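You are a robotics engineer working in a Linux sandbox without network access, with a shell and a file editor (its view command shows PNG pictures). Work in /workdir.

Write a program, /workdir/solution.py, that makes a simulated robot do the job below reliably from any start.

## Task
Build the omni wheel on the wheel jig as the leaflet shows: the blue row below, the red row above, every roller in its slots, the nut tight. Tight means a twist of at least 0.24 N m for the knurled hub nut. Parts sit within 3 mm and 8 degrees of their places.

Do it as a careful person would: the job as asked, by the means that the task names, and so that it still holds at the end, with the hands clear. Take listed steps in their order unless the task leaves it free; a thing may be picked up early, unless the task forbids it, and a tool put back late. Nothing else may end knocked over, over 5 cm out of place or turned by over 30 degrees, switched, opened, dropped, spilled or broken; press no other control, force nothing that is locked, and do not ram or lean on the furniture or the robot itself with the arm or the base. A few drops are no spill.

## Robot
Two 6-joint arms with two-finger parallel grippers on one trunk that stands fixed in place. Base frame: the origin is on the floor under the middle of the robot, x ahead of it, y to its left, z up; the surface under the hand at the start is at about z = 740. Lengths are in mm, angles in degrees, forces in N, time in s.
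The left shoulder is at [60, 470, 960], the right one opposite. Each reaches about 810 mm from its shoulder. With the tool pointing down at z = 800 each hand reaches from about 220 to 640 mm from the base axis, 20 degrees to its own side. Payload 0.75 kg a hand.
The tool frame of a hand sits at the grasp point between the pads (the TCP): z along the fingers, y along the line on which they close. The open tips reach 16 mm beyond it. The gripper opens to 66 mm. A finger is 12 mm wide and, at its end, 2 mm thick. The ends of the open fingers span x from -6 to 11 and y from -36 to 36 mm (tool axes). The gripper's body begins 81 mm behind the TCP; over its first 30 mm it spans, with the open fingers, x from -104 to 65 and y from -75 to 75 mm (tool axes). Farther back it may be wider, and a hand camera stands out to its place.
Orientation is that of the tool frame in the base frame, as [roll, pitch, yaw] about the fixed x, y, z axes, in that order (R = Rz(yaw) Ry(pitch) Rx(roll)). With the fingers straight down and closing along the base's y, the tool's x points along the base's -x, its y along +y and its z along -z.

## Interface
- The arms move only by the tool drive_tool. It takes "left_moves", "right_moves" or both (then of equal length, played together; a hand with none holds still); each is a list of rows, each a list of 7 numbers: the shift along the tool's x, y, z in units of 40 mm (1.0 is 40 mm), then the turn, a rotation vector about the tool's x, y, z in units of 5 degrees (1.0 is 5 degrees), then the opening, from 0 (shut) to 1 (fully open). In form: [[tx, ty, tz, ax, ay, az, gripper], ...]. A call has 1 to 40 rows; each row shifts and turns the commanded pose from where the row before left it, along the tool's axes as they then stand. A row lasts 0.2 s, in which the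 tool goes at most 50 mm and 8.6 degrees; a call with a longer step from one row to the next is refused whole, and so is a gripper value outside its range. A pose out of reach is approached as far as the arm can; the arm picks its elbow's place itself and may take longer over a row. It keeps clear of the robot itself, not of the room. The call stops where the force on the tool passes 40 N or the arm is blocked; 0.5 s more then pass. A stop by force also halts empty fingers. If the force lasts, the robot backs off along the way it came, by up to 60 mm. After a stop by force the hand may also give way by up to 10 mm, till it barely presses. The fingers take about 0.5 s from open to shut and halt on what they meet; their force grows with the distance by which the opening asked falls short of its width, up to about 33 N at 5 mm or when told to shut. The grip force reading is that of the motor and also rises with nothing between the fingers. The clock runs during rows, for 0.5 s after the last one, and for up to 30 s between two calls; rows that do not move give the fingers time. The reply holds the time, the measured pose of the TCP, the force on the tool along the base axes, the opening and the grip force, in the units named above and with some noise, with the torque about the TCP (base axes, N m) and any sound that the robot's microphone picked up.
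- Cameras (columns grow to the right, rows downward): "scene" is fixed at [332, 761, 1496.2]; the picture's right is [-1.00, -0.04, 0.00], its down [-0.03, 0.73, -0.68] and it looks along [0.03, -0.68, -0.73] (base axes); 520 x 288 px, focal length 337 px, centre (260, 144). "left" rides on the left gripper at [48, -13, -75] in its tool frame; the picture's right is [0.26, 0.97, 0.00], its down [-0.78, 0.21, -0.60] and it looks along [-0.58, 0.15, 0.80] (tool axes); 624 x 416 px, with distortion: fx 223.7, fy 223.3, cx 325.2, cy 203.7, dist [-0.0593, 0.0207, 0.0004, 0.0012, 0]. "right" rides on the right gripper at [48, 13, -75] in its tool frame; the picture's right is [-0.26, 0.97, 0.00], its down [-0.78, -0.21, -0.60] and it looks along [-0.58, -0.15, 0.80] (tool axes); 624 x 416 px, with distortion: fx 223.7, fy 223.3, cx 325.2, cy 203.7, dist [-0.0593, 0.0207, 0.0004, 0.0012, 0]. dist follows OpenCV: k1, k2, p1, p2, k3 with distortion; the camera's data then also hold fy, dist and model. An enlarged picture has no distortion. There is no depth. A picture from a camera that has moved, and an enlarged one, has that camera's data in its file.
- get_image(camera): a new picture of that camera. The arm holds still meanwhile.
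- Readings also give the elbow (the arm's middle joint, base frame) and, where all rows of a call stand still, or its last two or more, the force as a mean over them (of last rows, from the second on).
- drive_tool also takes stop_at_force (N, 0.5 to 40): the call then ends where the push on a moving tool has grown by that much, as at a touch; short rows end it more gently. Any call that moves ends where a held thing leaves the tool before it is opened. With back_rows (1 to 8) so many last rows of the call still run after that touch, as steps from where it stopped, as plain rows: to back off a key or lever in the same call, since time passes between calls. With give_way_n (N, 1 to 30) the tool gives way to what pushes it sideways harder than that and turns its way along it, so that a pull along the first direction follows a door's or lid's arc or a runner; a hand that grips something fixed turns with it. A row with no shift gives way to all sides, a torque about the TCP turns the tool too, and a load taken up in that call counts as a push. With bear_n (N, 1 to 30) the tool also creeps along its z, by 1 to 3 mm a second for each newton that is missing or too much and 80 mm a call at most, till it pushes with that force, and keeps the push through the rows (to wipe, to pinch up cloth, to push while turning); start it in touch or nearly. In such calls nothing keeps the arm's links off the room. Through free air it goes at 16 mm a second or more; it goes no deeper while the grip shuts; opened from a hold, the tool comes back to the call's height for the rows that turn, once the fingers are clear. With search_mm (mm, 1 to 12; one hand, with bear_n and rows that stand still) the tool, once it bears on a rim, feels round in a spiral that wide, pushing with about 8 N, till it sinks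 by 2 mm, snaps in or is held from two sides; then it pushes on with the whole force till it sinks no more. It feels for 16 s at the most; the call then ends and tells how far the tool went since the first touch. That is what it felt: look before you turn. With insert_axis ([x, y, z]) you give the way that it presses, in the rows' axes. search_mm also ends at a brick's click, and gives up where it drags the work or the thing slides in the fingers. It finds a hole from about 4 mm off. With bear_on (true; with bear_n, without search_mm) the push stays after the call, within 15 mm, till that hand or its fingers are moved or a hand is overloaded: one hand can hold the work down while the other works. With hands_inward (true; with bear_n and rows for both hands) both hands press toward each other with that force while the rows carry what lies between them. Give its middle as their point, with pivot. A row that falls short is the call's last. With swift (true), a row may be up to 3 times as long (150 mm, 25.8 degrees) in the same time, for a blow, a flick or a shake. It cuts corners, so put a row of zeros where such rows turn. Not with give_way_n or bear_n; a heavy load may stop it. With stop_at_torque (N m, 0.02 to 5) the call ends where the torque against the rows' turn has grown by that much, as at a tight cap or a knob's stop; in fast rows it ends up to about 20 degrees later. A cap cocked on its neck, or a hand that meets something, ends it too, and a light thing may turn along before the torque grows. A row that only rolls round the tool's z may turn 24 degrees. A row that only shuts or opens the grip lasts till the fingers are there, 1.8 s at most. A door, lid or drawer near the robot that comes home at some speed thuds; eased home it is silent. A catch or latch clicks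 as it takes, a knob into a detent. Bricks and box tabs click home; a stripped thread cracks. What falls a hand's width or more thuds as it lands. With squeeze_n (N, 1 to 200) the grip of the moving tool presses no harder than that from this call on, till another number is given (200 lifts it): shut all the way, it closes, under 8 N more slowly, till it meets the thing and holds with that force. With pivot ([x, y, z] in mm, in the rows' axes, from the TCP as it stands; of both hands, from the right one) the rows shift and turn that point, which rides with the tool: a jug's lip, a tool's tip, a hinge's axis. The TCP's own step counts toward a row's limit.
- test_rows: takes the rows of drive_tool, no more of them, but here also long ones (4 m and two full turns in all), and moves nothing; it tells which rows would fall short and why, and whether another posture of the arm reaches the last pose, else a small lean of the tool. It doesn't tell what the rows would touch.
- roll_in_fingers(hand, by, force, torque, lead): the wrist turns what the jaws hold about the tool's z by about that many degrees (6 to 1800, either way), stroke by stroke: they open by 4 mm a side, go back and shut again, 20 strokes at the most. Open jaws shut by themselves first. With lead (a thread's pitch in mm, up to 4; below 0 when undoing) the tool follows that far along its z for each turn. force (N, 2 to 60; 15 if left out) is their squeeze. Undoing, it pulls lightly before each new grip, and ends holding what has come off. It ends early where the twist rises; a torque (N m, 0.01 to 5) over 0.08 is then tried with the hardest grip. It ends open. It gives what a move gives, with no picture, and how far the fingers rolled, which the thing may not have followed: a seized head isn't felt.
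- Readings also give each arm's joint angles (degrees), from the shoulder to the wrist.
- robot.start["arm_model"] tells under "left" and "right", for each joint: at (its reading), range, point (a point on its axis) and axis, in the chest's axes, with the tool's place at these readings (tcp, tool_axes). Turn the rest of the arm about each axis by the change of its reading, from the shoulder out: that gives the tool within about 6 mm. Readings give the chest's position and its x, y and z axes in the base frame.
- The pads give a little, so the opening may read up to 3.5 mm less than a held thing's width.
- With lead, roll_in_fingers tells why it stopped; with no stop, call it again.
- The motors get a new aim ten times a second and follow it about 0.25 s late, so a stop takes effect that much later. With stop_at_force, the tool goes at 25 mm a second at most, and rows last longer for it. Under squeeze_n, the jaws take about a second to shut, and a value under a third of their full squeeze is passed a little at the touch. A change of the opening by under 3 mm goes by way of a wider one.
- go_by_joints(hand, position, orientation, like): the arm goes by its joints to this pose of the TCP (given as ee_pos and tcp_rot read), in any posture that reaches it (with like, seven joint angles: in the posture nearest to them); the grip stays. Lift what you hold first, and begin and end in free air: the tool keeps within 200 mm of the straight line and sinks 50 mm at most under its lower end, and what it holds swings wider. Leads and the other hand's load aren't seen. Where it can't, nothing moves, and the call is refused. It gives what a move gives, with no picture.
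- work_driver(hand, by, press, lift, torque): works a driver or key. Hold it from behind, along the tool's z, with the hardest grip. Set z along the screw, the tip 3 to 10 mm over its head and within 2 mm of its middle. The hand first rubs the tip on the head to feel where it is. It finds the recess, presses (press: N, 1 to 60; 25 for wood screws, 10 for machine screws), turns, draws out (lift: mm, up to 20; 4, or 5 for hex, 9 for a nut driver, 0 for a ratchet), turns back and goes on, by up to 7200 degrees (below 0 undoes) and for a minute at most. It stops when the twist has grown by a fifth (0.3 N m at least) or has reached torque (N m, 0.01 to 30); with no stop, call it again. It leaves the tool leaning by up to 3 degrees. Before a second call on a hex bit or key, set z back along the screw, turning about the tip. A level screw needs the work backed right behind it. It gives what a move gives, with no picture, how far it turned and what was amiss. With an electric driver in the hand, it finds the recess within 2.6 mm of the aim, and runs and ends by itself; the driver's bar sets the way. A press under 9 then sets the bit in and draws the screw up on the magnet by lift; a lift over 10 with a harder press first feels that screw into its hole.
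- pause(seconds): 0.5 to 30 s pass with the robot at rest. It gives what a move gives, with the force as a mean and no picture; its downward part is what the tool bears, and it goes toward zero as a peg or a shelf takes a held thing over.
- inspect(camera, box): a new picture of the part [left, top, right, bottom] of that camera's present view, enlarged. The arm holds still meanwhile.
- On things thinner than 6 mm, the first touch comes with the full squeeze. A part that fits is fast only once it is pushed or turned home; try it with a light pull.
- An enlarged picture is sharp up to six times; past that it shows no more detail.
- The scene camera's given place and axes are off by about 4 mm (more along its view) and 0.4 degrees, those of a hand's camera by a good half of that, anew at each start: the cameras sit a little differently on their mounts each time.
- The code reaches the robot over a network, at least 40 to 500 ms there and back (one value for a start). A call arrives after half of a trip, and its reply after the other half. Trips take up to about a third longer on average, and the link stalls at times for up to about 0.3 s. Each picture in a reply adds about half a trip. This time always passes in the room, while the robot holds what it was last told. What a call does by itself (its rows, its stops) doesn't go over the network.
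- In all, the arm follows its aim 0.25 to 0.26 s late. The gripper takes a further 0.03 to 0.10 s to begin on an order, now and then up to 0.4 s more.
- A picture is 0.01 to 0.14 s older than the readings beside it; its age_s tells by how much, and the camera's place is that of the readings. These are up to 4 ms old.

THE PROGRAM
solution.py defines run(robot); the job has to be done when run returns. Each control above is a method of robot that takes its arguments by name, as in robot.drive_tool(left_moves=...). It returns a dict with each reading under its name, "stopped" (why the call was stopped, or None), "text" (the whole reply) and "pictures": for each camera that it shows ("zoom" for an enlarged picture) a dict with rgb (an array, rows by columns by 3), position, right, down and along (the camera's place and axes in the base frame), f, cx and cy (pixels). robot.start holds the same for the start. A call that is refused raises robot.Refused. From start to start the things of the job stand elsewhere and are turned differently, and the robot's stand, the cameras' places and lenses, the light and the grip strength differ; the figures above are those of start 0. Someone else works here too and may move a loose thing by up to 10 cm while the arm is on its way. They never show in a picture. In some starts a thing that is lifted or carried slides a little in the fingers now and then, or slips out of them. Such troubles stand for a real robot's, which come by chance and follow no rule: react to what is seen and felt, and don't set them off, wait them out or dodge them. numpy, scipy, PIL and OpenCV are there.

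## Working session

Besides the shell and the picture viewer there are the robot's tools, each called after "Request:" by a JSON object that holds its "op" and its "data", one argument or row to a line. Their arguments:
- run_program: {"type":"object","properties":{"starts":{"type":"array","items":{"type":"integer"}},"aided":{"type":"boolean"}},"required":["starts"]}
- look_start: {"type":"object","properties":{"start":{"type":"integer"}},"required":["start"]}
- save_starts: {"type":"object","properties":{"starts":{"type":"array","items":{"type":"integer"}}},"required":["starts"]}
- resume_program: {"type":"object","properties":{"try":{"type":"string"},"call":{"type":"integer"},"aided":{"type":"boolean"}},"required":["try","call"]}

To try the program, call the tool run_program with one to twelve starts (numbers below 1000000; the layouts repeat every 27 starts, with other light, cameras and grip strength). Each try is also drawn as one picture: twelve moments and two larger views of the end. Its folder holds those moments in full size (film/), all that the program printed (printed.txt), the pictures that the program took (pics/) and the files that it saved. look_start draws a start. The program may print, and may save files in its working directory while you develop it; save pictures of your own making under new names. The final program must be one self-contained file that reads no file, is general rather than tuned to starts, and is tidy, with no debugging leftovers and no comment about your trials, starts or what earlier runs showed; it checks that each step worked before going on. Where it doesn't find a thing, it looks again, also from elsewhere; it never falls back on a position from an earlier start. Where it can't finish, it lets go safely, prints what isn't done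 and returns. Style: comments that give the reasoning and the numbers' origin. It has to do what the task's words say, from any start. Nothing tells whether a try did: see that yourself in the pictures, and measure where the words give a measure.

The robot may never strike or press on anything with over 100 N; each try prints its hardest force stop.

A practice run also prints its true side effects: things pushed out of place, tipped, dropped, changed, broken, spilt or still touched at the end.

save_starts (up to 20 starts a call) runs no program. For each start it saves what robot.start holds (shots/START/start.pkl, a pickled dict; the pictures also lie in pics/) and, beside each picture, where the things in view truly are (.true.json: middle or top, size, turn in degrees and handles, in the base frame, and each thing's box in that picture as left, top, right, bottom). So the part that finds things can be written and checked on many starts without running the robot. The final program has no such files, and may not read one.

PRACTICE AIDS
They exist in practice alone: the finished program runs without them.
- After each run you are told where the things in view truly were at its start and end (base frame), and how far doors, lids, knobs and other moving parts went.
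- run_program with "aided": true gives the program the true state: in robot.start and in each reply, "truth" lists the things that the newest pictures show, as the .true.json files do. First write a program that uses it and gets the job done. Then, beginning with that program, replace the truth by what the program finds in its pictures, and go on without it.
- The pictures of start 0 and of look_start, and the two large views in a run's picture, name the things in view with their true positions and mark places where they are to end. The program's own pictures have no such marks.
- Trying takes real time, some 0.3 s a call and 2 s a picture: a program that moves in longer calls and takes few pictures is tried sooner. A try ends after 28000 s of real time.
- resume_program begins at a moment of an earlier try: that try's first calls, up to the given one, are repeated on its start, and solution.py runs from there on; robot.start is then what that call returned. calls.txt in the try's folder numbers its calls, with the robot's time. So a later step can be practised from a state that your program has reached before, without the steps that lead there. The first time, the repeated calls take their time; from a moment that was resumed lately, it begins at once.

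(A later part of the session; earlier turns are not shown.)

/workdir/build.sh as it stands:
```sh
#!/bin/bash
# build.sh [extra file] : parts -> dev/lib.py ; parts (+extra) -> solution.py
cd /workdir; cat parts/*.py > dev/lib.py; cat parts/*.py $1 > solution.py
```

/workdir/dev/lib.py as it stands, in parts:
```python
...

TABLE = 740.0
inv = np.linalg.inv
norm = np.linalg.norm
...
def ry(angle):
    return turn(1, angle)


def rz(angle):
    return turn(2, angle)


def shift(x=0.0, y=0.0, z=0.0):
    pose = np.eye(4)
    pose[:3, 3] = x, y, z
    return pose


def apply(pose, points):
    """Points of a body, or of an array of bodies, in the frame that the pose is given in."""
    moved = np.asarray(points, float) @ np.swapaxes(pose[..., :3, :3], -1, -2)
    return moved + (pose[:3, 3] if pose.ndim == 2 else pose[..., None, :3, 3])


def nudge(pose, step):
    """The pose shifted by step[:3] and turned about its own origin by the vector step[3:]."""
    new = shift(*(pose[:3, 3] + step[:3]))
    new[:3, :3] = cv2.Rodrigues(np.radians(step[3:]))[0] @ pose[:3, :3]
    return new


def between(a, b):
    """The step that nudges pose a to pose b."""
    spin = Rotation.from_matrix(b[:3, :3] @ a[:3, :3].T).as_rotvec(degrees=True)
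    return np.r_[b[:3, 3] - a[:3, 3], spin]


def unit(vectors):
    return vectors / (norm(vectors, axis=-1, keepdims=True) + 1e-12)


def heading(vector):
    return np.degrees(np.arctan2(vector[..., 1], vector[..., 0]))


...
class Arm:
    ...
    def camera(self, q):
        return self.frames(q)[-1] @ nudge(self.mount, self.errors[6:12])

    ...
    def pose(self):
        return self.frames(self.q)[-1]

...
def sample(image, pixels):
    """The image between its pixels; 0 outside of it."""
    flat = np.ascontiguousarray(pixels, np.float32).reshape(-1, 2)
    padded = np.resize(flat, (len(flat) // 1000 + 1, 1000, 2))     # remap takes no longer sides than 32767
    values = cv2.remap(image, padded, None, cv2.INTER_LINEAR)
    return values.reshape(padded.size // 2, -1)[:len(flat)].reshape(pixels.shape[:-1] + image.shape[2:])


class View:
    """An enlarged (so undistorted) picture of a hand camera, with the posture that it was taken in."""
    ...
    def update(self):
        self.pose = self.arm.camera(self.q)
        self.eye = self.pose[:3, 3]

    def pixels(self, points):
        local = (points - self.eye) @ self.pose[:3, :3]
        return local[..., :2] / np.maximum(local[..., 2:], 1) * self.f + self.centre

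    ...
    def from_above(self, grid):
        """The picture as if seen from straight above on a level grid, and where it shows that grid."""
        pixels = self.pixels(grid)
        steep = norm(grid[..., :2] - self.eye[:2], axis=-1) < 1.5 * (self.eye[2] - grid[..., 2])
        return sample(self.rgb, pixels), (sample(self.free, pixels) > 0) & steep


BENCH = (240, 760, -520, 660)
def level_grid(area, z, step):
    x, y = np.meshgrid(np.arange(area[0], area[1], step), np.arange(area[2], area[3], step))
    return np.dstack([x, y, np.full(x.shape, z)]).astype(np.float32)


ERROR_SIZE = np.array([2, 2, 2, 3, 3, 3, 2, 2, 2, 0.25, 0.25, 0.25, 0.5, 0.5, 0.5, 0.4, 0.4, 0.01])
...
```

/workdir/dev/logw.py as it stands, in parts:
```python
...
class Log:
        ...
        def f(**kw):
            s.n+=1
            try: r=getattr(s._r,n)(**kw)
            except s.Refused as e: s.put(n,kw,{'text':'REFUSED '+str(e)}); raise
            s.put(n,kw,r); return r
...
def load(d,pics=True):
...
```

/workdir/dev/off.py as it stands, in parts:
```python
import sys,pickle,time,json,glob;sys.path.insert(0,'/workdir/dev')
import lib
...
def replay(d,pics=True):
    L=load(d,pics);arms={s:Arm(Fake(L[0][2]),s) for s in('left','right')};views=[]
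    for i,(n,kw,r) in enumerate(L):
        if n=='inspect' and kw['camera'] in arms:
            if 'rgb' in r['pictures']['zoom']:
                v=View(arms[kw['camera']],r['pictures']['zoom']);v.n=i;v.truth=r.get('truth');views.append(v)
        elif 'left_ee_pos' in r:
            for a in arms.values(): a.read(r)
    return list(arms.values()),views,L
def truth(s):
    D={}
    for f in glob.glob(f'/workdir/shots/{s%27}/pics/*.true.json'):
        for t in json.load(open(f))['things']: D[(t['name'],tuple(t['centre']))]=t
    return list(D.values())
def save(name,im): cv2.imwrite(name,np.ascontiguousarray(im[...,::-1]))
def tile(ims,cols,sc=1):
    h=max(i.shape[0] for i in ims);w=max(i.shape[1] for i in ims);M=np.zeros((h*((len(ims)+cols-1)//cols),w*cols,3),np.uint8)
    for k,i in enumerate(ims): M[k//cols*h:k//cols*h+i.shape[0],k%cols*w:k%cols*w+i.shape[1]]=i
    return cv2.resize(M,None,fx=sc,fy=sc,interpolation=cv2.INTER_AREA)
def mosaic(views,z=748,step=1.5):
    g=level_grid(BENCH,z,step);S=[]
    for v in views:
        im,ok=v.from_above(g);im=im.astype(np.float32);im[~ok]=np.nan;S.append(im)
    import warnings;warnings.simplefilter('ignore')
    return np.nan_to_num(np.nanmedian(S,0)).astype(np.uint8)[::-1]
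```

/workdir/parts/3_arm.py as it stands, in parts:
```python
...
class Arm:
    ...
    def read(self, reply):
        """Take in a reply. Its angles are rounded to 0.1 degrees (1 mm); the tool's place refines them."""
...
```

View /tmp/m1.png

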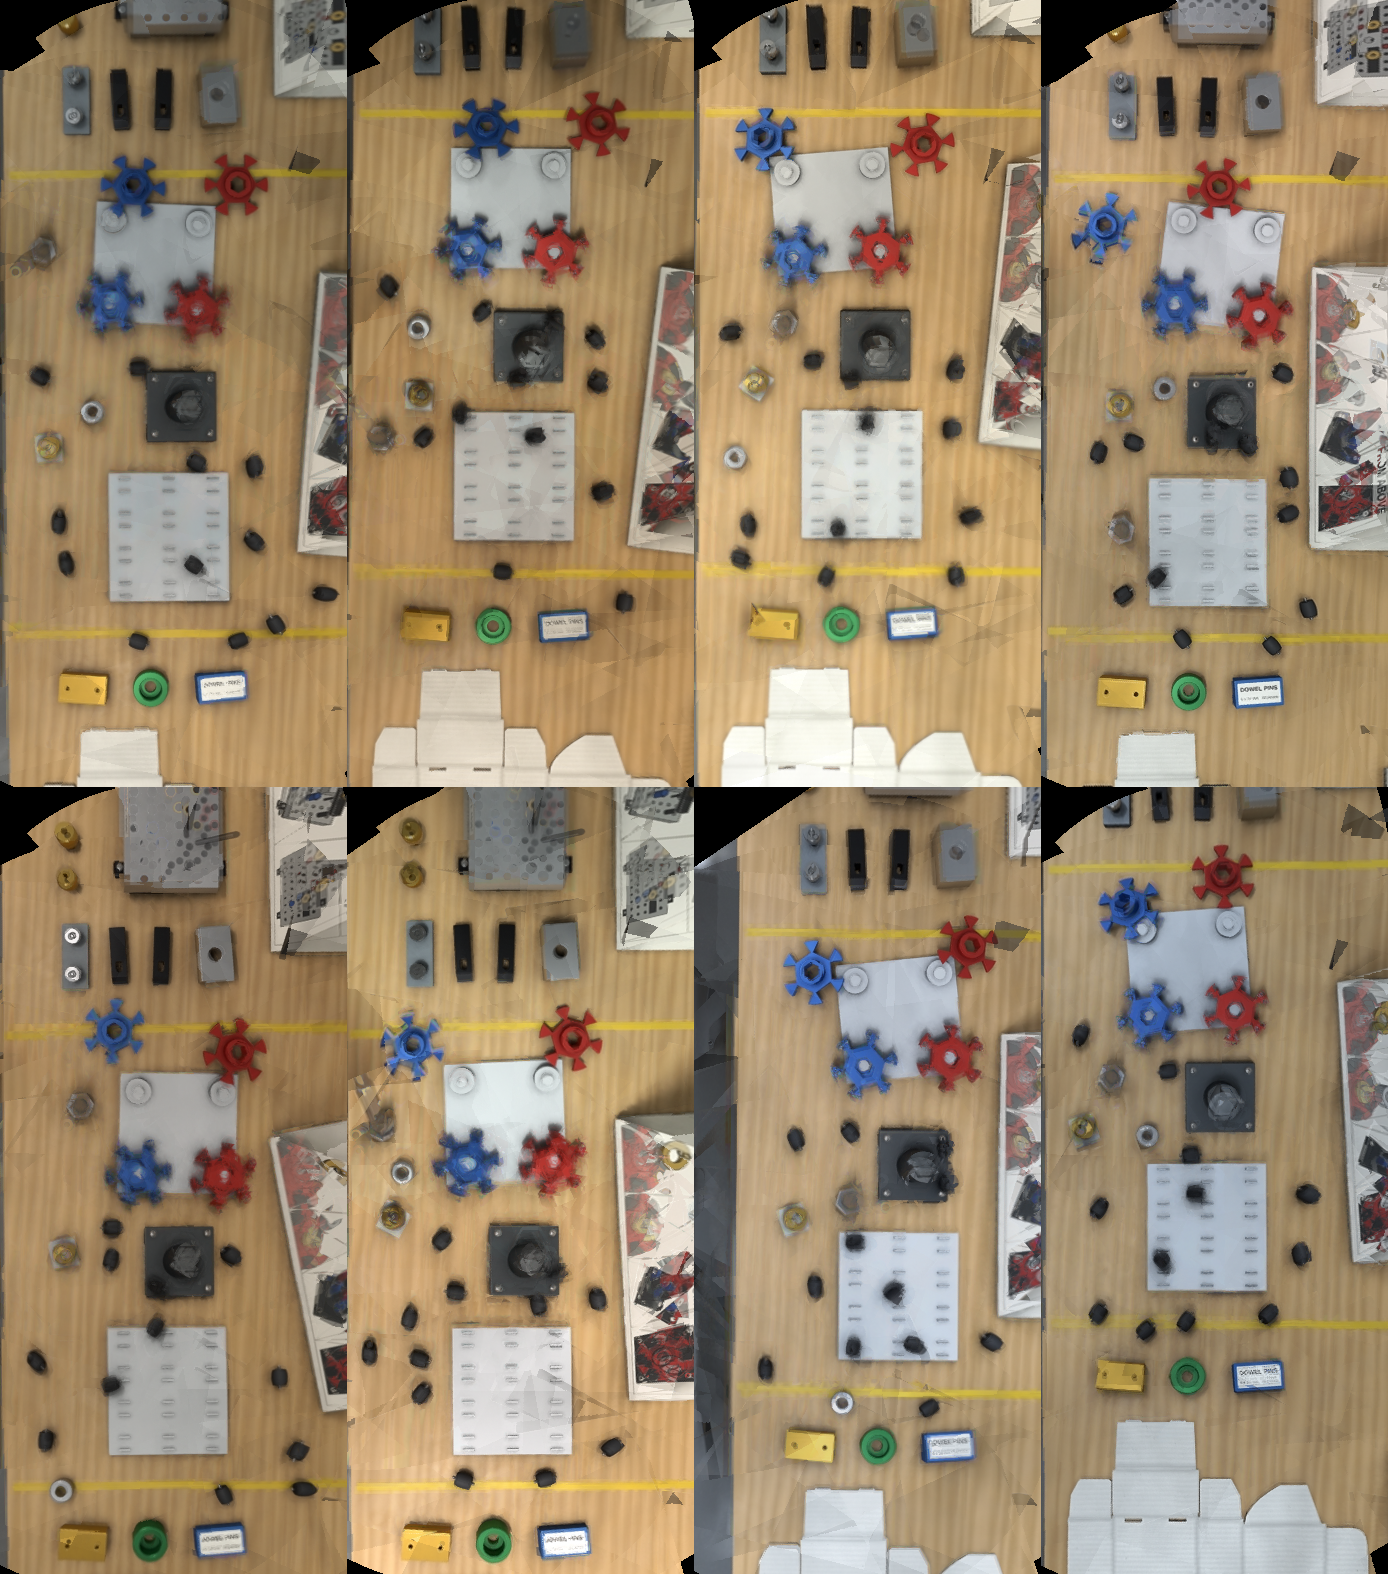

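```bash
cd /workdir
cat > parts/2_shapes.py <<'E'


# -------------------------------------------------------------------- shapes

class Shape:
    """A union of convex solids, each given by its corners; rims are outlines of holes in top faces."""

    def __init__(self, solids, rims=()):
        planes, self.first, edges = [], [], []
        for corners in solids:
            hull = ConvexHull(corners)
            self.first.append(len(planes))
            planes += list(np.unique(hull.equations.round(4), axis=0))
            normals = hull.equations[:, :3]
            for (i, k), j in np.ndenumerate(hull.neighbors):
                if i < j and normals[i] @ normals[j] < 0.99999:
                    edges.append([*corners[np.delete(hull.simplices[i], k)], normals[i], normals[j]])
        sharp = [n1 @ n2 < 0.6 for _, _, n1, n2 in edges]
        for rim in rims:
            edges += [[a, b, UP, UP] for a, b in zip(rim, np.roll(rim, 1, 0))]
        self.sharp = np.r_[sharp, np.ones(len(edges) - len(sharp), bool)]
        self.solids, self.planes, self.edges = solids, np.array(planes), np.array(edges)
        corners = np.concatenate(solids)
        self.middle = (corners.min(0) + corners.max(0)) / 2
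        self.radius = norm(corners - self.middle, axis=1).max()

    def gap(self, points):
        """A lower bound of the points' distance from the shape; below 0 inside it."""
        heights = points @ self.planes[:, :3].T + self.planes[:, 3]
        return np.maximum.reduceat(heights, self.first, axis=1).min(1)

    def hit(self, eye, rays):
        """How many times its own length each ray runs till it meets the shape (inf: never)."""
        slope = rays @ self.planes[:, :3].T + 1e-12
        run = -(self.planes[:, :3] @ eye + self.planes[:, 3]) / slope
        enter = np.maximum.reduceat(np.where(slope < 0, run, -np.inf), self.first, axis=1)
        leave = np.minimum.reduceat(np.where(slope > 0, run, np.inf), self.first, axis=1)
        return np.where((enter < leave) & (leave > 0), enter, np.inf).min(1)

    def outline(self, eye, count):
        """Points on the edges that an eye sees, their outward normals, and which lie on the silhouette."""
        a, b, n1, n2 = self.edges.transpose(1, 0, 2)
        front1, front2 = ((eye - a) * n1).sum(1) > 0, ((eye - a) * n2).sum(1) > 0
        used = np.flatnonzero((front1 != front2) | (front1 & self.sharp))
        lengths = norm(b - a, axis=1)[used]
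        at = np.interp((np.arange(count) + 0.5) / count, np.r_[0, np.cumsum(lengths)] / lengths.sum(),
                       np.arange(len(used) + 1))
        i = used[at.astype(int)]
        points, out = a[i] + (b - a)[i] * (at % 1)[:, None], unit(n1[i] + n2[i])
        normals = unit(np.cross((b - a)[i], points - eye))
        normals *= np.where((normals * out).sum(1) < 0, -1, 1)[:, None]
        run = self.hit(eye, points + 0.15 * np.where((front1 != front2)[i, None], normals, out) - eye)
        seen = run > 1
        return points[seen], normals[seen], np.isinf(run[seen])


def box(xs, ys, zs):
    return np.array(list(itertools.product(xs, ys, zs)), float)


def rings(*levels, sides=24):
    """The corners of a round body, from (radius, z) pairs."""
    return np.concatenate([apply(rz(np.arange(sides) * 360 / sides), [[r, 0, z]])[:, 0] for r, z in levels])


def hexagons(*levels, by=0):
    """The corners of a six-sided body with a flat toward x, from (width across flats, z) pairs."""
    return apply(rz(30 + by), rings(*[(width / 3 ** 0.5, z) for width, z in levels], sides=6))


def star(thick, R=48, core=54, half=13.65):
    """A disc's plate: a six-sided core and six arms, with a roller's pocket toward x."""
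    a = np.degrees(np.arcsin(half / R))
    arc = apply(rz(np.linspace(a, 60 - a, 4)), [[R, 0, 0]])[:, 0]
    arm = np.r_[arc, [[26, half, 0]], apply(rz(60), [[26, -half, 0]])]
    arm = np.r_[arm, arm + thick * UP]
    return [hexagons((core, 0), (core, thick))] + [apply(rz(60 * k), arm) for k in range(6)]


def finger(side, width):
    corners = np.r_[box((-4, 5), (0, 2), (16,)), box((-24, 30), (0, 20), (-50,))]
    return (corners + [0, width / 2, 0]) * [1, side, 1]
E
sed -i 's/^TABLE = 740.0/TABLE = 740.0\nUP = np.array([0.0, 0.0, 1.0])/' parts/1_geometry.py
cat >> parts/4_vision.py <<'E'


class Thing:
    """Something of a known shape. It is expected at `rest`, within `spread` (3 x mm, 3 x degrees)."""

    def __init__(self, name, shape, pose, spread):
        self.name, self.shape = name, shape
        self.put(pose, spread)

    def put(self, pose, spread):
        self.pose, self.rest, self.spread = pose, pose, np.array(spread, float)

    @property
    def middle(self):
        return apply(self.pose, self.shape.middle)


def visible_edges(thing, view, others, count):
    """The thing's edge points and normals (base frame) that neither the fingers nor other things hide."""
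    points, normals, outer = thing.shape.outline(apply(inv(thing.pose), view.eye), count)
    points, normals = apply(thing.pose, points), normals @ thing.pose[:3, :3].T
    shown = sample(view.free, view.pixels(points)) > 0
    sight = unit(thing.middle - view.eye)
    for other in others:
        if other is not thing and norm(np.cross(other.middle - view.eye, sight)) < other.shape.radius + thing.shape.radius:
            local = apply(inv(other.pose), np.r_[[view.eye], points])
            shown &= other.shape.hit(local[0], local[1:] - local[0]) > 0.985
    return points[shown], normals[shown], outer[shown]


def measure(thing, view, others, reach):
    """Find the picture's edges within `reach` mm of the thing's.

    Gives the thing's points (its own frame) and, for each, the plane through the lens and the
    edge that was found (camera frame), with the size of a pixel there.
    """
    points, normals, _ = visible_edges(thing, view, others, 240)
    pixel = norm(thing.middle - view.eye) / view.f
    if len(points) < 12:
        return None
    step = max(pixel / 2, reach / 12)
    offsets = np.arange(-int(reach / step) - 5, int(reach / step) + 6) * step
    along = unit(np.cross(normals, points - view.eye))
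    lines = points[:, None] + offsets[:, None] * normals[:, None]
    tones = sum(sample(view.rgb, view.pixels(lines + k * step * along[:, None])).astype(np.float32) for k in (-2, 0, 2))
    tones = np.sqrt(cv2.blur(tones, (3, 1)))
    strength = norm(tones[:, 2:] - tones[:, :-2], axis=2)
    left, middle, right = strength[:, :-2], strength[:, 1:-1], strength[:, 2:]
    worth = np.sqrt(middle) * (middle > np.maximum(left, right)) * np.exp(-(offsets[2:-2] / offsets[-1]) ** 2)
    best = np.arange(len(points)), worth.argmax(1)
    left, middle, right = left[best], middle[best], right[best]
    offset = offsets[2:-2][best[1]] + step * (right - left) / np.maximum(4 * middle - 2 * left - 2 * right, 1e-6)
    planes = unit(np.cross(points + offset[:, None] * normals - view.eye, along))
    found = (worth[best] > 0) & (middle > 0.5)
    return apply(inv(thing.pose), points[found]), planes[found] @ view.pose[:3, :3], pixel


def camera_slopes(view):
    """How the camera of a view moves with each of its arm's errors."""
    arm, errors, steps = view.arm, view.arm.errors, []
    for one in np.eye(len(errors)):
        arm.errors = errors + 0.01 * one
        steps.append(between(view.pose, arm.camera(view.q)) / 0.01)
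    arm.errors = errors
    return np.array(steps).T


def adjust(sights, others, reaches, arms=()):
    """Fit things' poses, and the errors of `arms`, to the edges in the pictures.

    sights lists (thing, view) pairs. Each round looks for edges within the next of `reaches`.
    """
    things, views = [list(dict.fromkeys(column)) for column in zip(*sights)]
    size = 6 * len(things) + 18 * len(arms)
    columns = dict(zip(things, np.arange(6 * len(things)).reshape(-1, 6)))
    columns.update(zip(arms, np.arange(6 * len(things), size).reshape(-1, 18)))
    for reach in reaches:
        edges = [(thing, view, measure(thing, view, others, reach)) for thing, view in sights]
        slopes = {view: camera_slopes(view) for view in views if view.arm in arms}
        for _ in range(3):
            firmness, miss = np.zeros(size), np.zeros(size)
            for thing in things:
                miss[columns[thing]] = between(thing.rest, thing.pose)
                firmness[columns[thing]] = thing.spread ** -2
            for arm in arms:
                miss[columns[arm]], firmness[columns[arm]] = arm.errors, ERROR_SIZE ** -2
            matrix, pull = np.diag(firmness), firmness * miss
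            adjust.last = []
            for thing, view, found in edges:
                if found is None or len(found[0]) < 12:
                    continue
                points, planes = apply(thing.pose, found[0]), found[1] @ view.pose[:3, :3].T
                miss = ((points - view.eye) * planes).sum(1)
                slope, used = np.c_[planes, np.radians(np.cross(points - thing.pose[:3, 3], planes))], columns[thing]
                if view in slopes:
                    lens = -np.c_[planes, np.radians(np.cross(points - view.eye, planes))]
                    slope, used = np.c_[slope, lens @ slopes[view]], np.r_[used, columns[view.arm]]
                # Stray edges lose their weight; neighbouring points err alike, so twelve count as one.
                scale = max(np.hypot(0.2, 0.4 * found[2]), 1.3 * np.median(np.abs(miss)))
                weight = (1 + (miss / scale) ** 2 / 2) ** -2 / scale ** 2 / 12
                matrix[np.ix_(used, used)] += slope.T * weight @ slope
                pull[used] += slope.T @ (weight * miss)
                adjust.last.append((thing, view, miss, found))
            step = -np.linalg.solve(matrix, pull)
            for thing in things:
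                thing.pose = nudge(thing.pose, step[columns[thing]])
            for arm in arms:
                arm.errors = arm.errors + step[columns[arm]]
            for view in slopes:
                view.update()
    return matrix
E
cat >> dev/off.py <<'E'
def draw(view,things,others=(),n=260,up=1):
    im=cv2.resize(view.rgb,None,fx=up,fy=up,interpolation=cv2.INTER_CUBIC)
    for t in things:
        P,N,o=visible_edges(t,view,others,n)
        for (u,v),oo in zip((view.pixels(P)+.5)*up-.5,o):
            if 0<=u<im.shape[1]-1 and 0<=v<im.shape[0]-1: im[int(round(v)),int(round(u))]=(0,255,0) if oo else (255,0,255)
    return im
def crop(view,thing,things=None,size=400,margin=1.15,n=260,others=()):
    import copy
    c=view.pixels(thing.middle);C=view.pixels(apply(thing.pose,np.concatenate(thing.shape.solids)));c=(C.min(0)+C.max(0))/2;r=np.abs(C-c).max()*margin;k=size/2/r
    M=np.array([[k,0,size/2-k*c[0]],[0,k,size/2-k*c[1]]]);v=copy.copy(view)
    v.rgb=cv2.warpAffine(view.rgb,M,(size,size),flags=cv2.INTER_CUBIC);v.free=cv2.warpAffine(view.free,M,(size,size));v.f=view.f*k;v.centre=view.centre*k+M[:,2]
    return draw(v,[thing] if things is None else things,others,n)
E
./build.sh; cat > dev/dims.py <<'E'
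from off import *
MK=dict(
hub=(lambda p:Shape([hexagons((p[0],0),(p[0],p[1])),hexagons((p[2],1),(p[2],p[3]),(p[4],p[5])),rings((p[6],50),(p[6],p[7]),(p[8],72))],[rings((p[9],72))]),[36,6,20,53,17,56,7,70.5,6,4]),
nut=(lambda p:Shape([rings((p[0],0),(p[0],p[1]))],[rings((p[2],p[1]))]),[15,12,7.5]),
washer=(lambda p:Shape([rings((p[0],0),(p[0],p[1]))],[rings((p[2],p[1]))]),[18,4,9]),
stand=(lambda p:Shape([box((-p[0],p[0]),(-p[0],p[0]),(0,p[1]))]),[19,5]),
roller=(lambda p:Shape([apply(ry(90),rings((p[1],-p[2]),(p[0]-(p[0]-p[1])*.25,-p[2]/2),(p[0],0),(p[0]-(p[0]-p[1])*.25,p[2]/2),(p[1],p[2]),sides=20)),apply(ry(90),rings((p[3],-p[4]),(p[3],p[4]),sides=10))]),[11,9,12,1.75,17.5]),
jig=(lambda p:Shape([box((-p[0],p[0]),(-p[0],p[0]),(0,10)),rings((p[1],5),(p[1],p[2]),sides=36)],[hexagons((p[3],p[2]),by=p[4])]),[52,26,36,40,0]),
slot=(lambda p:Shape(star(10,*p[:3]),[hexagons((p[3],10))]),[48,54,13.65,23]),
rslot=(lambda p:Shape(star(10,*p[:3]),[hexagons((p[3],10),by=30)]),[48,54,13.65,23]),
cover=(lambda p:Shape(star(p[0])+[rings((p[1],1),(p[1],15))],[hexagons((p[2],15))]),[5,19,23]),
rcover=(lambda p:Shape(star(p[0])+[rings((p[1],1),(p[1],15))],[hexagons((p[2],15),by=30)]),[5,19,23]),
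)
SH={k:f(p) for k,(f,p) in MK.items()}
def from_truth(s):
    out=[]
    for t in truth(s):
        c=t['centre'];n=t['name'];T=lambda z,a=0:shift(c[0],c[1],z)@rz(t['yaw']+a)
        if 'roller' in n: out.append(Thing('roller',SH['roller'],T(c[2],90),[5,5,.3,.3,.3,5] if not t['tilt'] else [5,5,2,15,15,5]))
        elif 'hexagon hub' in n: out.append(Thing('hub',SH['hub'],T(740),[5,5,.3,.3,.3,5]))
        elif 'slotted' in n: k='rslot' if 'red' in n else 'slot';out.append(Thing(k,SH[k],T(753),[5,5,.3,.3,.3,5]))
        elif 'cover' in n and not t['tilt']: k='rcover' if 'red' in n else 'cover';out.append(Thing(k,SH[k],T(740),[5,5,.3,.3,.3,5]))
    return out
def shows(v,t,frac=.6):
    d=t.middle-v.eye
    return sample(v.free,v.pixels(t.middle[None]))[0]>0 and norm(d[:2])<1.6*abs(d[2]) and norm(d)/v.f<2
E
cat > /tmp/a.py <<'E'
import sys;sys.path.insert(0,'/workdir/dev')
from dims import *
E=pickle.load(open('dev/rough.pkl','rb'));F={}
for s in (0,1,2,3,8):
    arms,views,L=replay(f'runs/014_start{s}');t0=time.time()
    for a,e in zip(arms,E[s]): a.errors=e
    for v in views: v.update()
    th=from_truth(s)
    # shift truth onto the rough frame by roller blobs
    m=mosaic(views[::2],751)[::-1];g=level_grid(BENCH,751,1.5);n,lab,st,cen=cv2.connectedComponentsWithStats((m.max(2)<70).astype(np.uint8));cen=sample(g,cen[(st[:,4]>150)&(st[:,4]<400)])[:,:2]
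    P=np.array([t.pose[:2,3] for t in th if t.name=='roller']);d=cen[None]-P[:,None];j=norm(d,axis=2).argmin(1);d=d[np.arange(len(P)),j];ok=norm(d,axis=1)<25
    A,_=cv2.estimateAffinePartial2D(P[ok],cen[j][ok],method=cv2.LMEDS)
    for t in th: t.pose=t.pose.copy();t.pose[:2,3]=A@np.r_[t.pose[:2,3],1];t.spread[:2]=100
    S=[(t,v) for t in th for v in views if shows(v,t) and t.name!='hub']
    adjust(S,th,(6,4,3));M=adjust(S,th,(3,2,1.5,1,1),arms)
    print(s,len(S),'t',time.time()-t0,'res wide %.2f zoom %.2f'%tuple(np.median([np.median(np.abs(m)) for t,v,m,f in adjust.last if (v.f>300)==k]) for k in(0,1)))
    for a in arms: print('  ',a.errors)
    d=np.array([between(t.rest,t.pose) for t in th if t.name!='hub']);print('  vs truth',d.mean(0),d.std(0))
    F[s]=[a.errors for a in arms],[(t.name,t.pose) for t in th]
print(np.sqrt(np.diag(inv(M)))[-36:].reshape(2,-1))
pickle.dump(F,open('dev/fine.pkl','wb'))
E
OMP_NUM_THREADS=1 python3 /tmp/a.py
```

```text
0 134 t 4.079705238342285 res wide 0.49 zoom 0.24
   [ 0.09 -0.36  0.25  1.08  0.27  2.57  1.02 -2.95 -0.39  0.05 -0.11  0.05  0.    0.36  0.61  0.13  0.12  0.  ]
   [ 0.07 -0.22 -0.43  0.58 -0.82 -2.85  1.08 -1.41 -1.02 -0.02  0.02  0.   -0.01 -0.36  0.62 -0.15  0.25  0.  ]
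  vs truth [ 2.75  3.29 -0.02  0.22 -0.6   0.46] [1.42 0.9  0.18 0.89 1.61 0.34]
1 142 t 3.950770139694214 res wide 0.47 zoom 0.26
   [ 0.83  0.25  0.1  -3.5  -1.    1.42  0.94  1.12  2.18 -0.22 -0.23 -0.01 -0.    0.64  0.58 -0.11 -0.44  0.  ]
   [-0.09 -0.08  0.3  -1.34  0.81 -3.04  3.85 -0.94 -2.58 -0.02 -0.15  0.01  0.   -0.63  0.59 -0.47 -0.36 -0.  ]
  vs truth [ 0.96 -4.7  -0.03  0.01 -0.04 -0.5 ] [1.22 0.84 0.14 0.03 0.04 0.41]
2 145 t 4.014861822128296 res wide 0.57 zoom 0.26
   [ 0.64 -0.62  0.   -2.26 -0.06  0.26  0.13  2.97 -1.98  0.04  0.25 -0.04 -0.    0.61  0.6  -0.02  0.49  0.  ]
   [-0.46 -0.33  0.19  0.9   0.36 -5.17 -1.75  1.48  1.57 -0.03 -0.58 -0.06  0.   -0.61  0.55 -0.27 -0.11 -0.  ]
  vs truth [ 0.22 -2.34 -0.06  0.16  0.41 -0.15] [0.46 0.65 0.15 0.53 1.53 0.44]
3 146 t 4.298044681549072 res wide 0.33 zoom 0.20
   [-0.68  0.93 -0.73  1.2  -1.09  0.63 -0.72 -0.85  1.62 -0.16 -0.05  0.02 -0.   -0.9   0.49  0.03 -0.49 -0.  ]
   [ 1.32  0.05 -0.22 -4.36 -0.47  4.72 -0.03 -1.38 -2.37 -0.06  0.03  0.05 -0.    0.9   0.36 -0.2  -0.02  0.  ]
  vs truth [ 4.6  -2.95 -0.05 -0.29 -0.27 -0.28] [0.7  0.68 0.16 1.   0.94 0.44]
8 143 t 3.9099838733673096 res wide 0.43 zoom 0.25
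   [-2.31  0.36 -0.82  5.21 -2.75 -2.12  2.52 -2.78  0.2   0.03  0.    0.01 -0.02 -0.13  0.36  0.2   0.11 -0.  ]
   [-0.92 -1.19 -0.04  0.73 -0.24 -3.07 -2.04 -1.18 -0.76  0.02 -0.2  -0.01  0.01  0.13  0.33 -0.13  0.96 -0.  ]
  vs truth [ 8.14 -3.11 -0.05 -1.25  0.36 -0.38] [2.06 1.29 0.25 3.11 2.68 0.66]
[[0.05 0.14 0.07 0.01 0.04 0.25 0.2  0.29 0.19 0.04 0.04 0.25 0.5  0.41 0.42 0.09 0.09 0.01]
 [0.05 0.12 0.05 0.01 0.03 0.25 0.2  0.26 0.16 0.03 0.04 0.25 0.5  0.41 0.4  0.07 0.08 0.01]]
```

```bash
cd /workdir && cat > /tmp/d.py <<'E'
import sys;sys.path.insert(0,'/workdir/dev')
from dims import *
from scipy.optimize import minimize
F=pickle.load(open('dev/fine.pkl','rb'))
arms,views,L=replay('runs/014_start1')
for a,e in zip(arms,F[1][0]): a.errors=e
close=[]
for d,lim in(('006',66),('004',999),('008',999)):
  for i,(n,kw,r) in enumerate(pickle.load(open(f'runs/{d}_start1/log.pkl','rb'))):
    if n=='inspect' and kw['camera']!='scene' and (i<lim or i>72):
        v=View(arms[kw['camera']=='right'],r['pictures']['zoom']);v.n=d+'_%d'%i;close.append(v)
    elif 'left_ee_pos' in r:
        for a in arms:a.read(r)
views+=close
for v in views: v.update()
th=from_truth(1)
for t,(n,p) in zip(th,F[1][1]): t.pose=p;t.spread[:2]=100
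sp=[50,50,.3,.3,.3,50]
th+=[Thing('washer',SH['washer'],shift(346,66,754),sp),Thing('nut',SH['nut'],shift(347,168,740),sp),Thing('jig',SH['jig'],shift(512,142,740),sp),Thing('stand',SH['stand'],shift(346,66,740),sp)]
S=[(t,v) for t in th for v in views if shows(v,t) and (v.f>300 or norm(t.middle-v.eye)<250)]
adjust(S,th,(5,3,2));adjust([s for s in S if s[0].name in('roller','slot','rslot','nut','washer')],th,(2,1.5,1),arms);adjust(S,th,(2,1.5,1))
if __name__=='__main__':
    for a in arms: print(a.errors)
    ims=[]
    for n,k in(('hub',3),('jig',3),('washer',2),('nut',2),('roller',3),('rcover',1),('slot',1)):
        c=sorted([(t,v) for t,v in S if t.name==n],key=lambda s:norm(s[0].middle-s[1].eye)/s[1].f)[:k]
        ims+=[crop(v,t,size=330,others=th,n=150) for t,v in c]
    save('/tmp/m1.png',tile(ims,5))
E
OMP_NUM_THREADS=1 python3 /tmp/d.py
```

```text
Traceback (most recent call last):
  File "/tmp/d.py", line 9, in <module>
    for i,(n,kw,r) in enumerate(pickle.load(open(f'runs/{d}_start1/log.pkl','rb'))):
                                            ~~~~^^^^^^^^^^^^^^^^^^^^^^^^^^^^^^^^^
FileNotFoundError: [Errno 2] No such file or directory: 'runs/004_start1/log.pkl'
```

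View /tmp/m1.png

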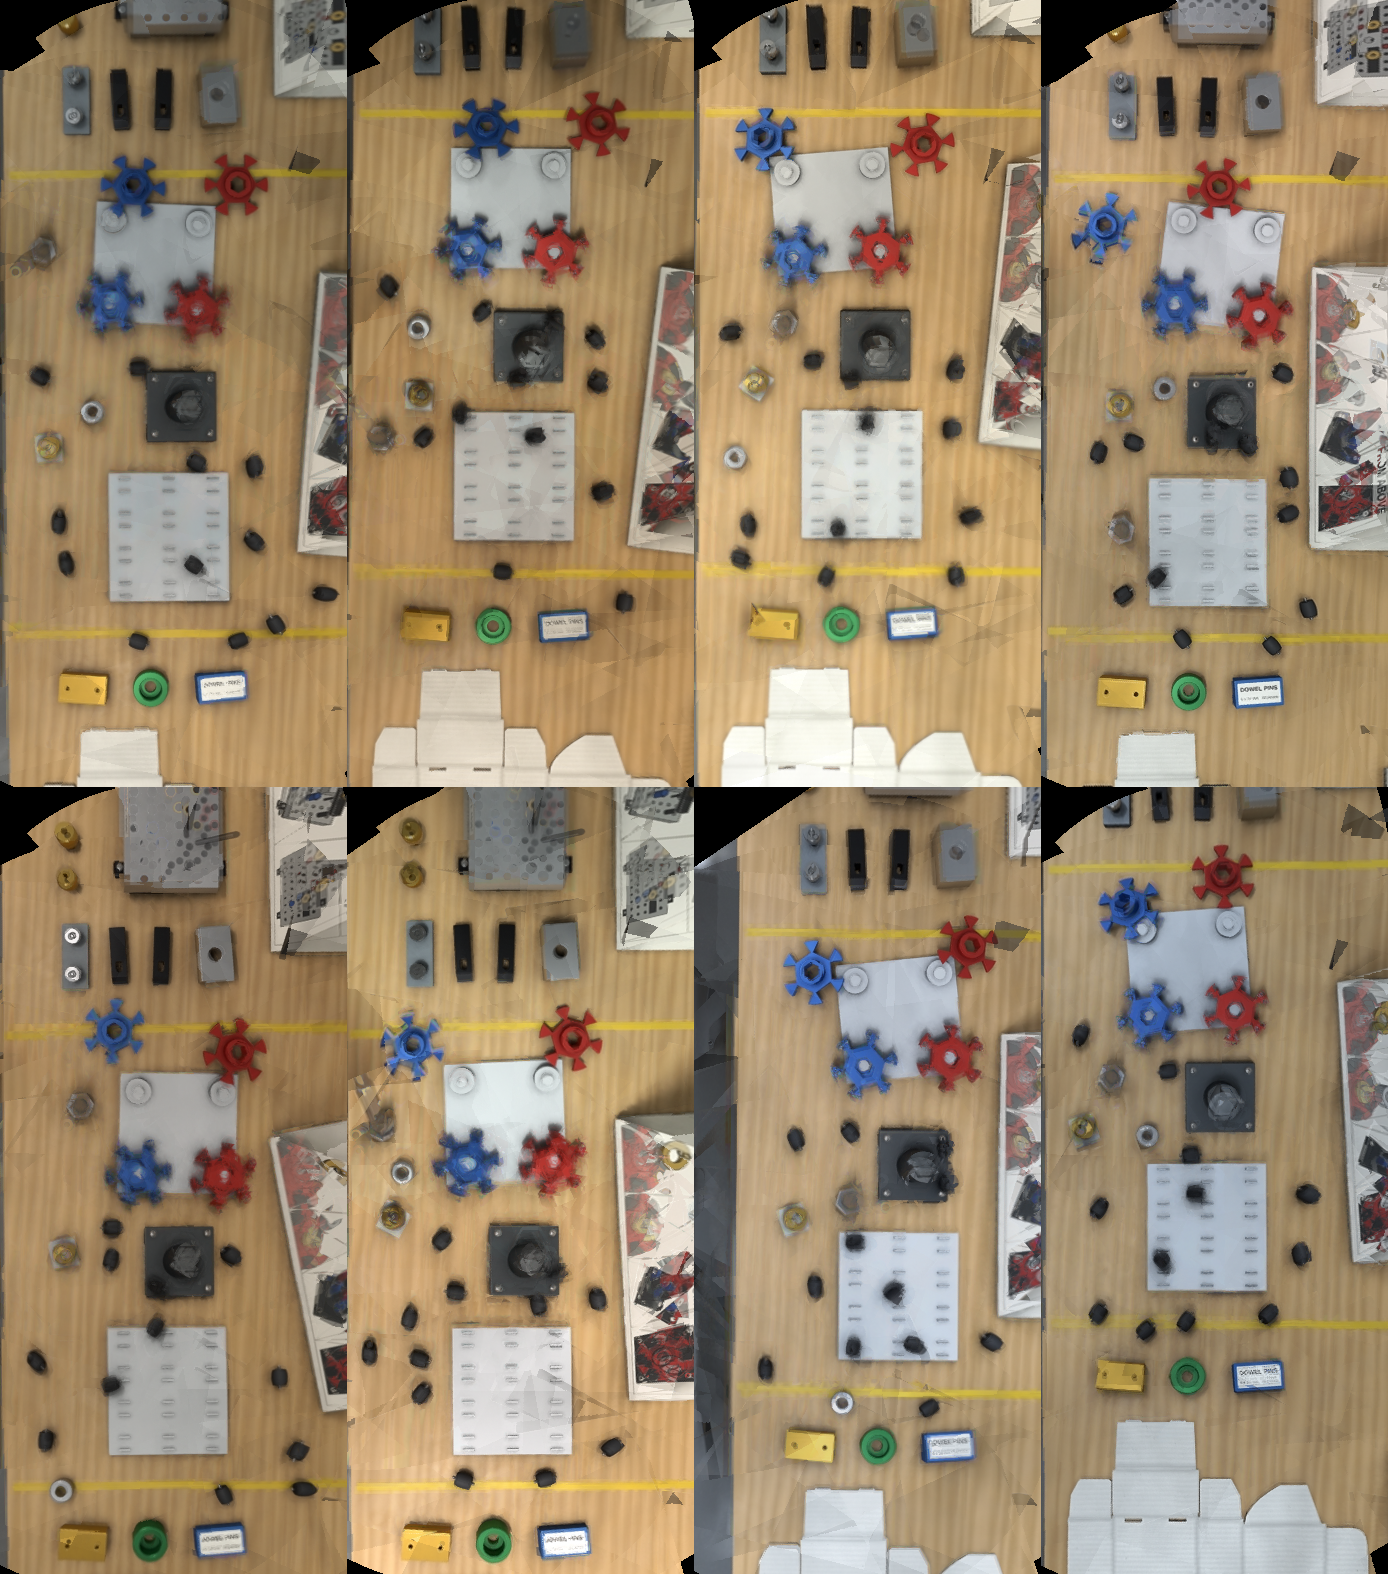

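```bash
cd /workdir && rm -f /tmp/m1.png; sed -i "s/,('004',999)//" /tmp/d.py; OMP_NUM_THREADS=1 python3 /tmp/d.py
```

```text
[ 0.83  0.1   0.24 -3.5  -1.05  1.44  0.71  1.14  2.15 -0.22 -0.18 -0.01 -0.    0.61  0.56 -0.1  -0.37  0.  ]
[-0.07 -0.19  0.36 -1.34  0.79 -3.07  3.65 -0.87 -2.44 -0.01 -0.11  0.    0.   -0.61  0.33 -0.51 -0.34 -0.  ]
```

View /tmp/m1.png

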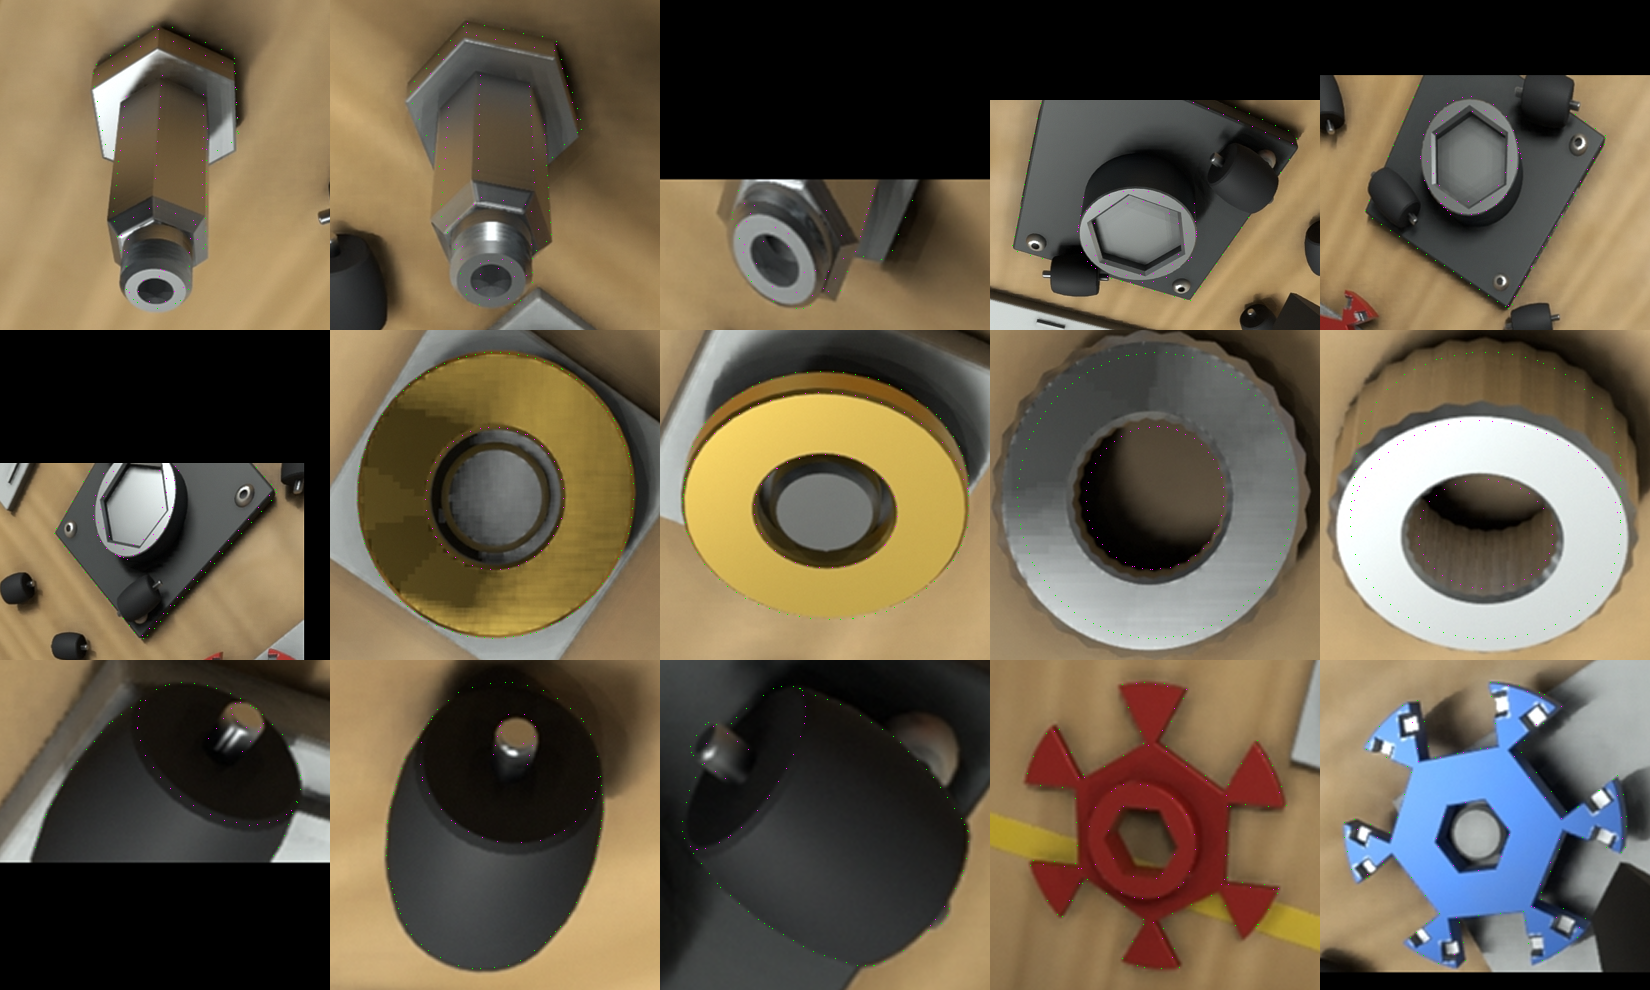

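```bash
cd /workdir && rm -f /tmp/m1.png; cat > /tmp/e.py <<'E'
import sys;sys.path.insert(0,'/workdir/dev');sys.path.insert(0,'/tmp')
from d import *
MK['nut']=(MK['nut'][0],[16.5,12,8.5]);MK['hub'][1][1]=8;MK['hub'][1][3]=56;MK['hub'][1][5]=58
MK['tray']=(lambda p:Shape([box((-p[0],p[0]),(-p[1],p[1]),(0,p[2]))]),[90,96,8])
MK['board']=(lambda p:Shape([box((-p[0],p[0]),(-p[0],p[0]),(0,p[1]))]+[rings((r,1),(r,h))+[x*p[2],y*p[2],0] for x in(-1,1) for y in(-1,1) for r,h in((p[3],13),(p[4],p[5]))]),[90,6,63,19,9,21])
th+=[Thing('tray',MK['tray'][0](MK['tray'][1]),shift(491,-55,740),sp),Thing('board',MK['board'][0](MK['board'][1]),shift(486,348,740),sp)]
S+=[(t,v) for t in th[-2:] for v in views if shows(v,t)]
ims=[]
for n,(f,p) in MK.items():
    p=np.array(p,float);c=sorted([(t,v) for t,v in S if t.name==n],key=lambda s:norm(s[0].middle-s[1].eye)/s[1].f)[:(20 if n=='roller' else 7)]
    if not c: continue
    def cost(p):
        sh=f(p);tot=[]
        for t,v in c:
            t.shape=sh;m=measure(t,v,th,1.0)
            if m is None: continue
            r=((apply(t.pose,m[0])-v.eye)*(m[1]@v.pose[:3,:3].T)).sum(1);tot.append(np.mean(np.log(1+(r/.4)**2)))
        return np.mean(tot)
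    for st in (1,1,.5,.5,.25,.15):
        cost(p);adjust(c,th,(4,2,1) if st==1 else(1,));b=cost(p)
        for i in range(len(p)):
            for sg in(1,-1):
                q=p.copy();q[i]+=sg*st;k=cost(q)
                if k<b: b,p=k,q;break
    print(n,p,round(cost(p),2),c[0][0].pose[:3,3],heading(c[0][0].pose[:3,0]).round(1))
    if n in('hub','jig','board','tray','nut','stand'): ims+=[crop(v,t,size=400,others=th,n=400) for t,v in c[:(3 if n=='hub' else 1)]]
save('/tmp/m1.png',tile(ims,4))
E
OMP_NUM_THREADS=1 python3 /tmp/e.py; grep -ho '"name": "\(knurled\|brass\|washer\|disc b\|roller\|wheel\)[^}]*' -r runs/*/ shots --include=*.json | cut -c1-140 | sort | uniq -w 20
```

```text
hub [34.75  9.   21.85 56.   17.75 58.65  6.75 71.5   5.75  4.  ] 0.7 [289.13   2.61 739.94] -34.1
nut [16.4  12.75  8.75] 0.65 [345.86 168.54 740.11] 23.7
washer [17.9   4.1   8.85] 0.46 [346.59  66.19 753.77] 1.2
stand [20.  5.] 0.52 [346.63  66.26 740.1 ] -3.6
roller [11.15  9.   11.75  2.   16.85] 0.45 [407.01  34.94 758.96] -89.6
jig [51.5  25.9  33.65 39.35  2.25] 0.88 [510.72 140.65 739.93] -0.0
slot [48.   54.25 13.65 23.  ] 0.64 [420.31 285.36 752.82] -82.4
rslot [47.75 54.   13.65 22.5 ] 0.58 [546.36 284.49 753.25] -71.4
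rcover [ 4.5 19.  22.1] 0.64 [615.54 474.58 740.04] 130.8
tray [90.   95.75  7.85] 0.52 [489.86 -54.59 739.66] -0.3
board [90.   5.1 63.  19.   8.  21. ] 0.82 [483.99 347.91 739.97] -0.5
```

View /tmp/m1.png

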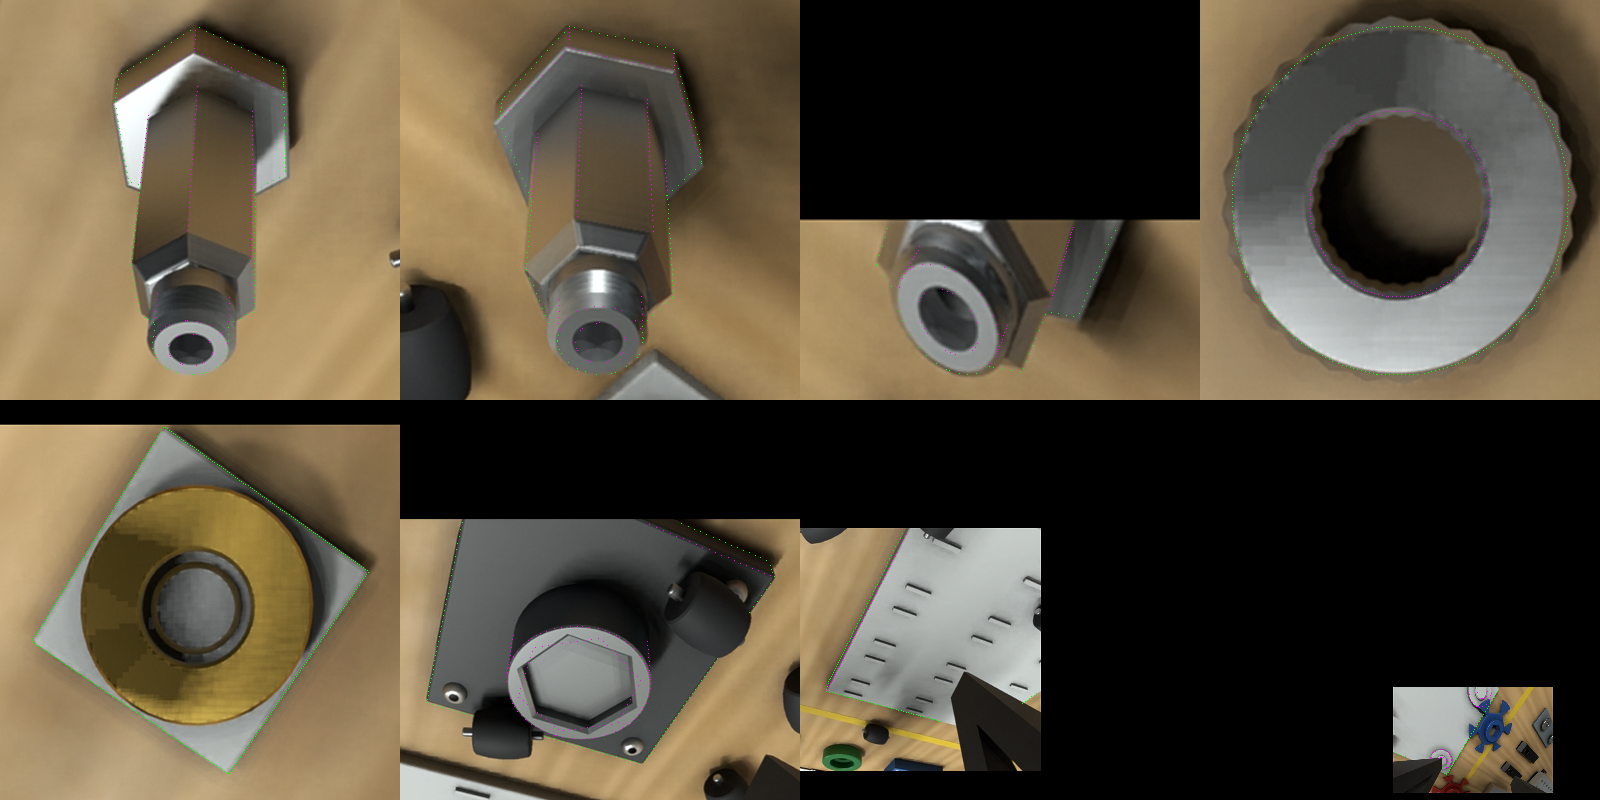

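```bash
cd /workdir && rm -f /tmp/m1.png; cat > /tmp/e2.py <<'E'
src=open('/tmp/e.py').read()
src=src.replace("ims=[]\n","""ims=[]
MK={k:MK[k] for k in('hub','jig','roller')};MK['hub']=(MK['hub'][0],[35.6,9,22,56,17.5,59,8,70.7,6.7,4]);MK['jig']=(MK['jig'][0],[52,26,40,40,30])
for z in (776,780,784):
    g=level_grid((470,550,100,180),z,.2);A=[v.from_above(g) for v in views if v.f>300];ims.append(np.mean([im for im,ok in A if ok.mean()>.9],0).astype(np.uint8))
""").replace("(1,1,.5,.5,.25,.15)","(.5,.5,.25,.15)").replace("3 if n=='hub' else 1","2 if n=='hub' else 3").replace("size=400,","size=400,margin=1.1 if n=='hub' else .6,")
exec(src)
E
OMP_NUM_THREADS=1 python3 /tmp/e2.py
```

```text
hub [35.25  9.   22.   56.5  17.5  59.5   6.75 70.45  6.7   4.  ] 0.71 [289.13   2.54 739.9 ] -34.2
jig [51.5  26.15 40.   40.   29.5 ] 1.17 [510.65 140.71 739.93] -0.0
roller [11.    9.   11.75  2.   17.25] 0.45 [407.02  34.89 758.96] -89.6
```

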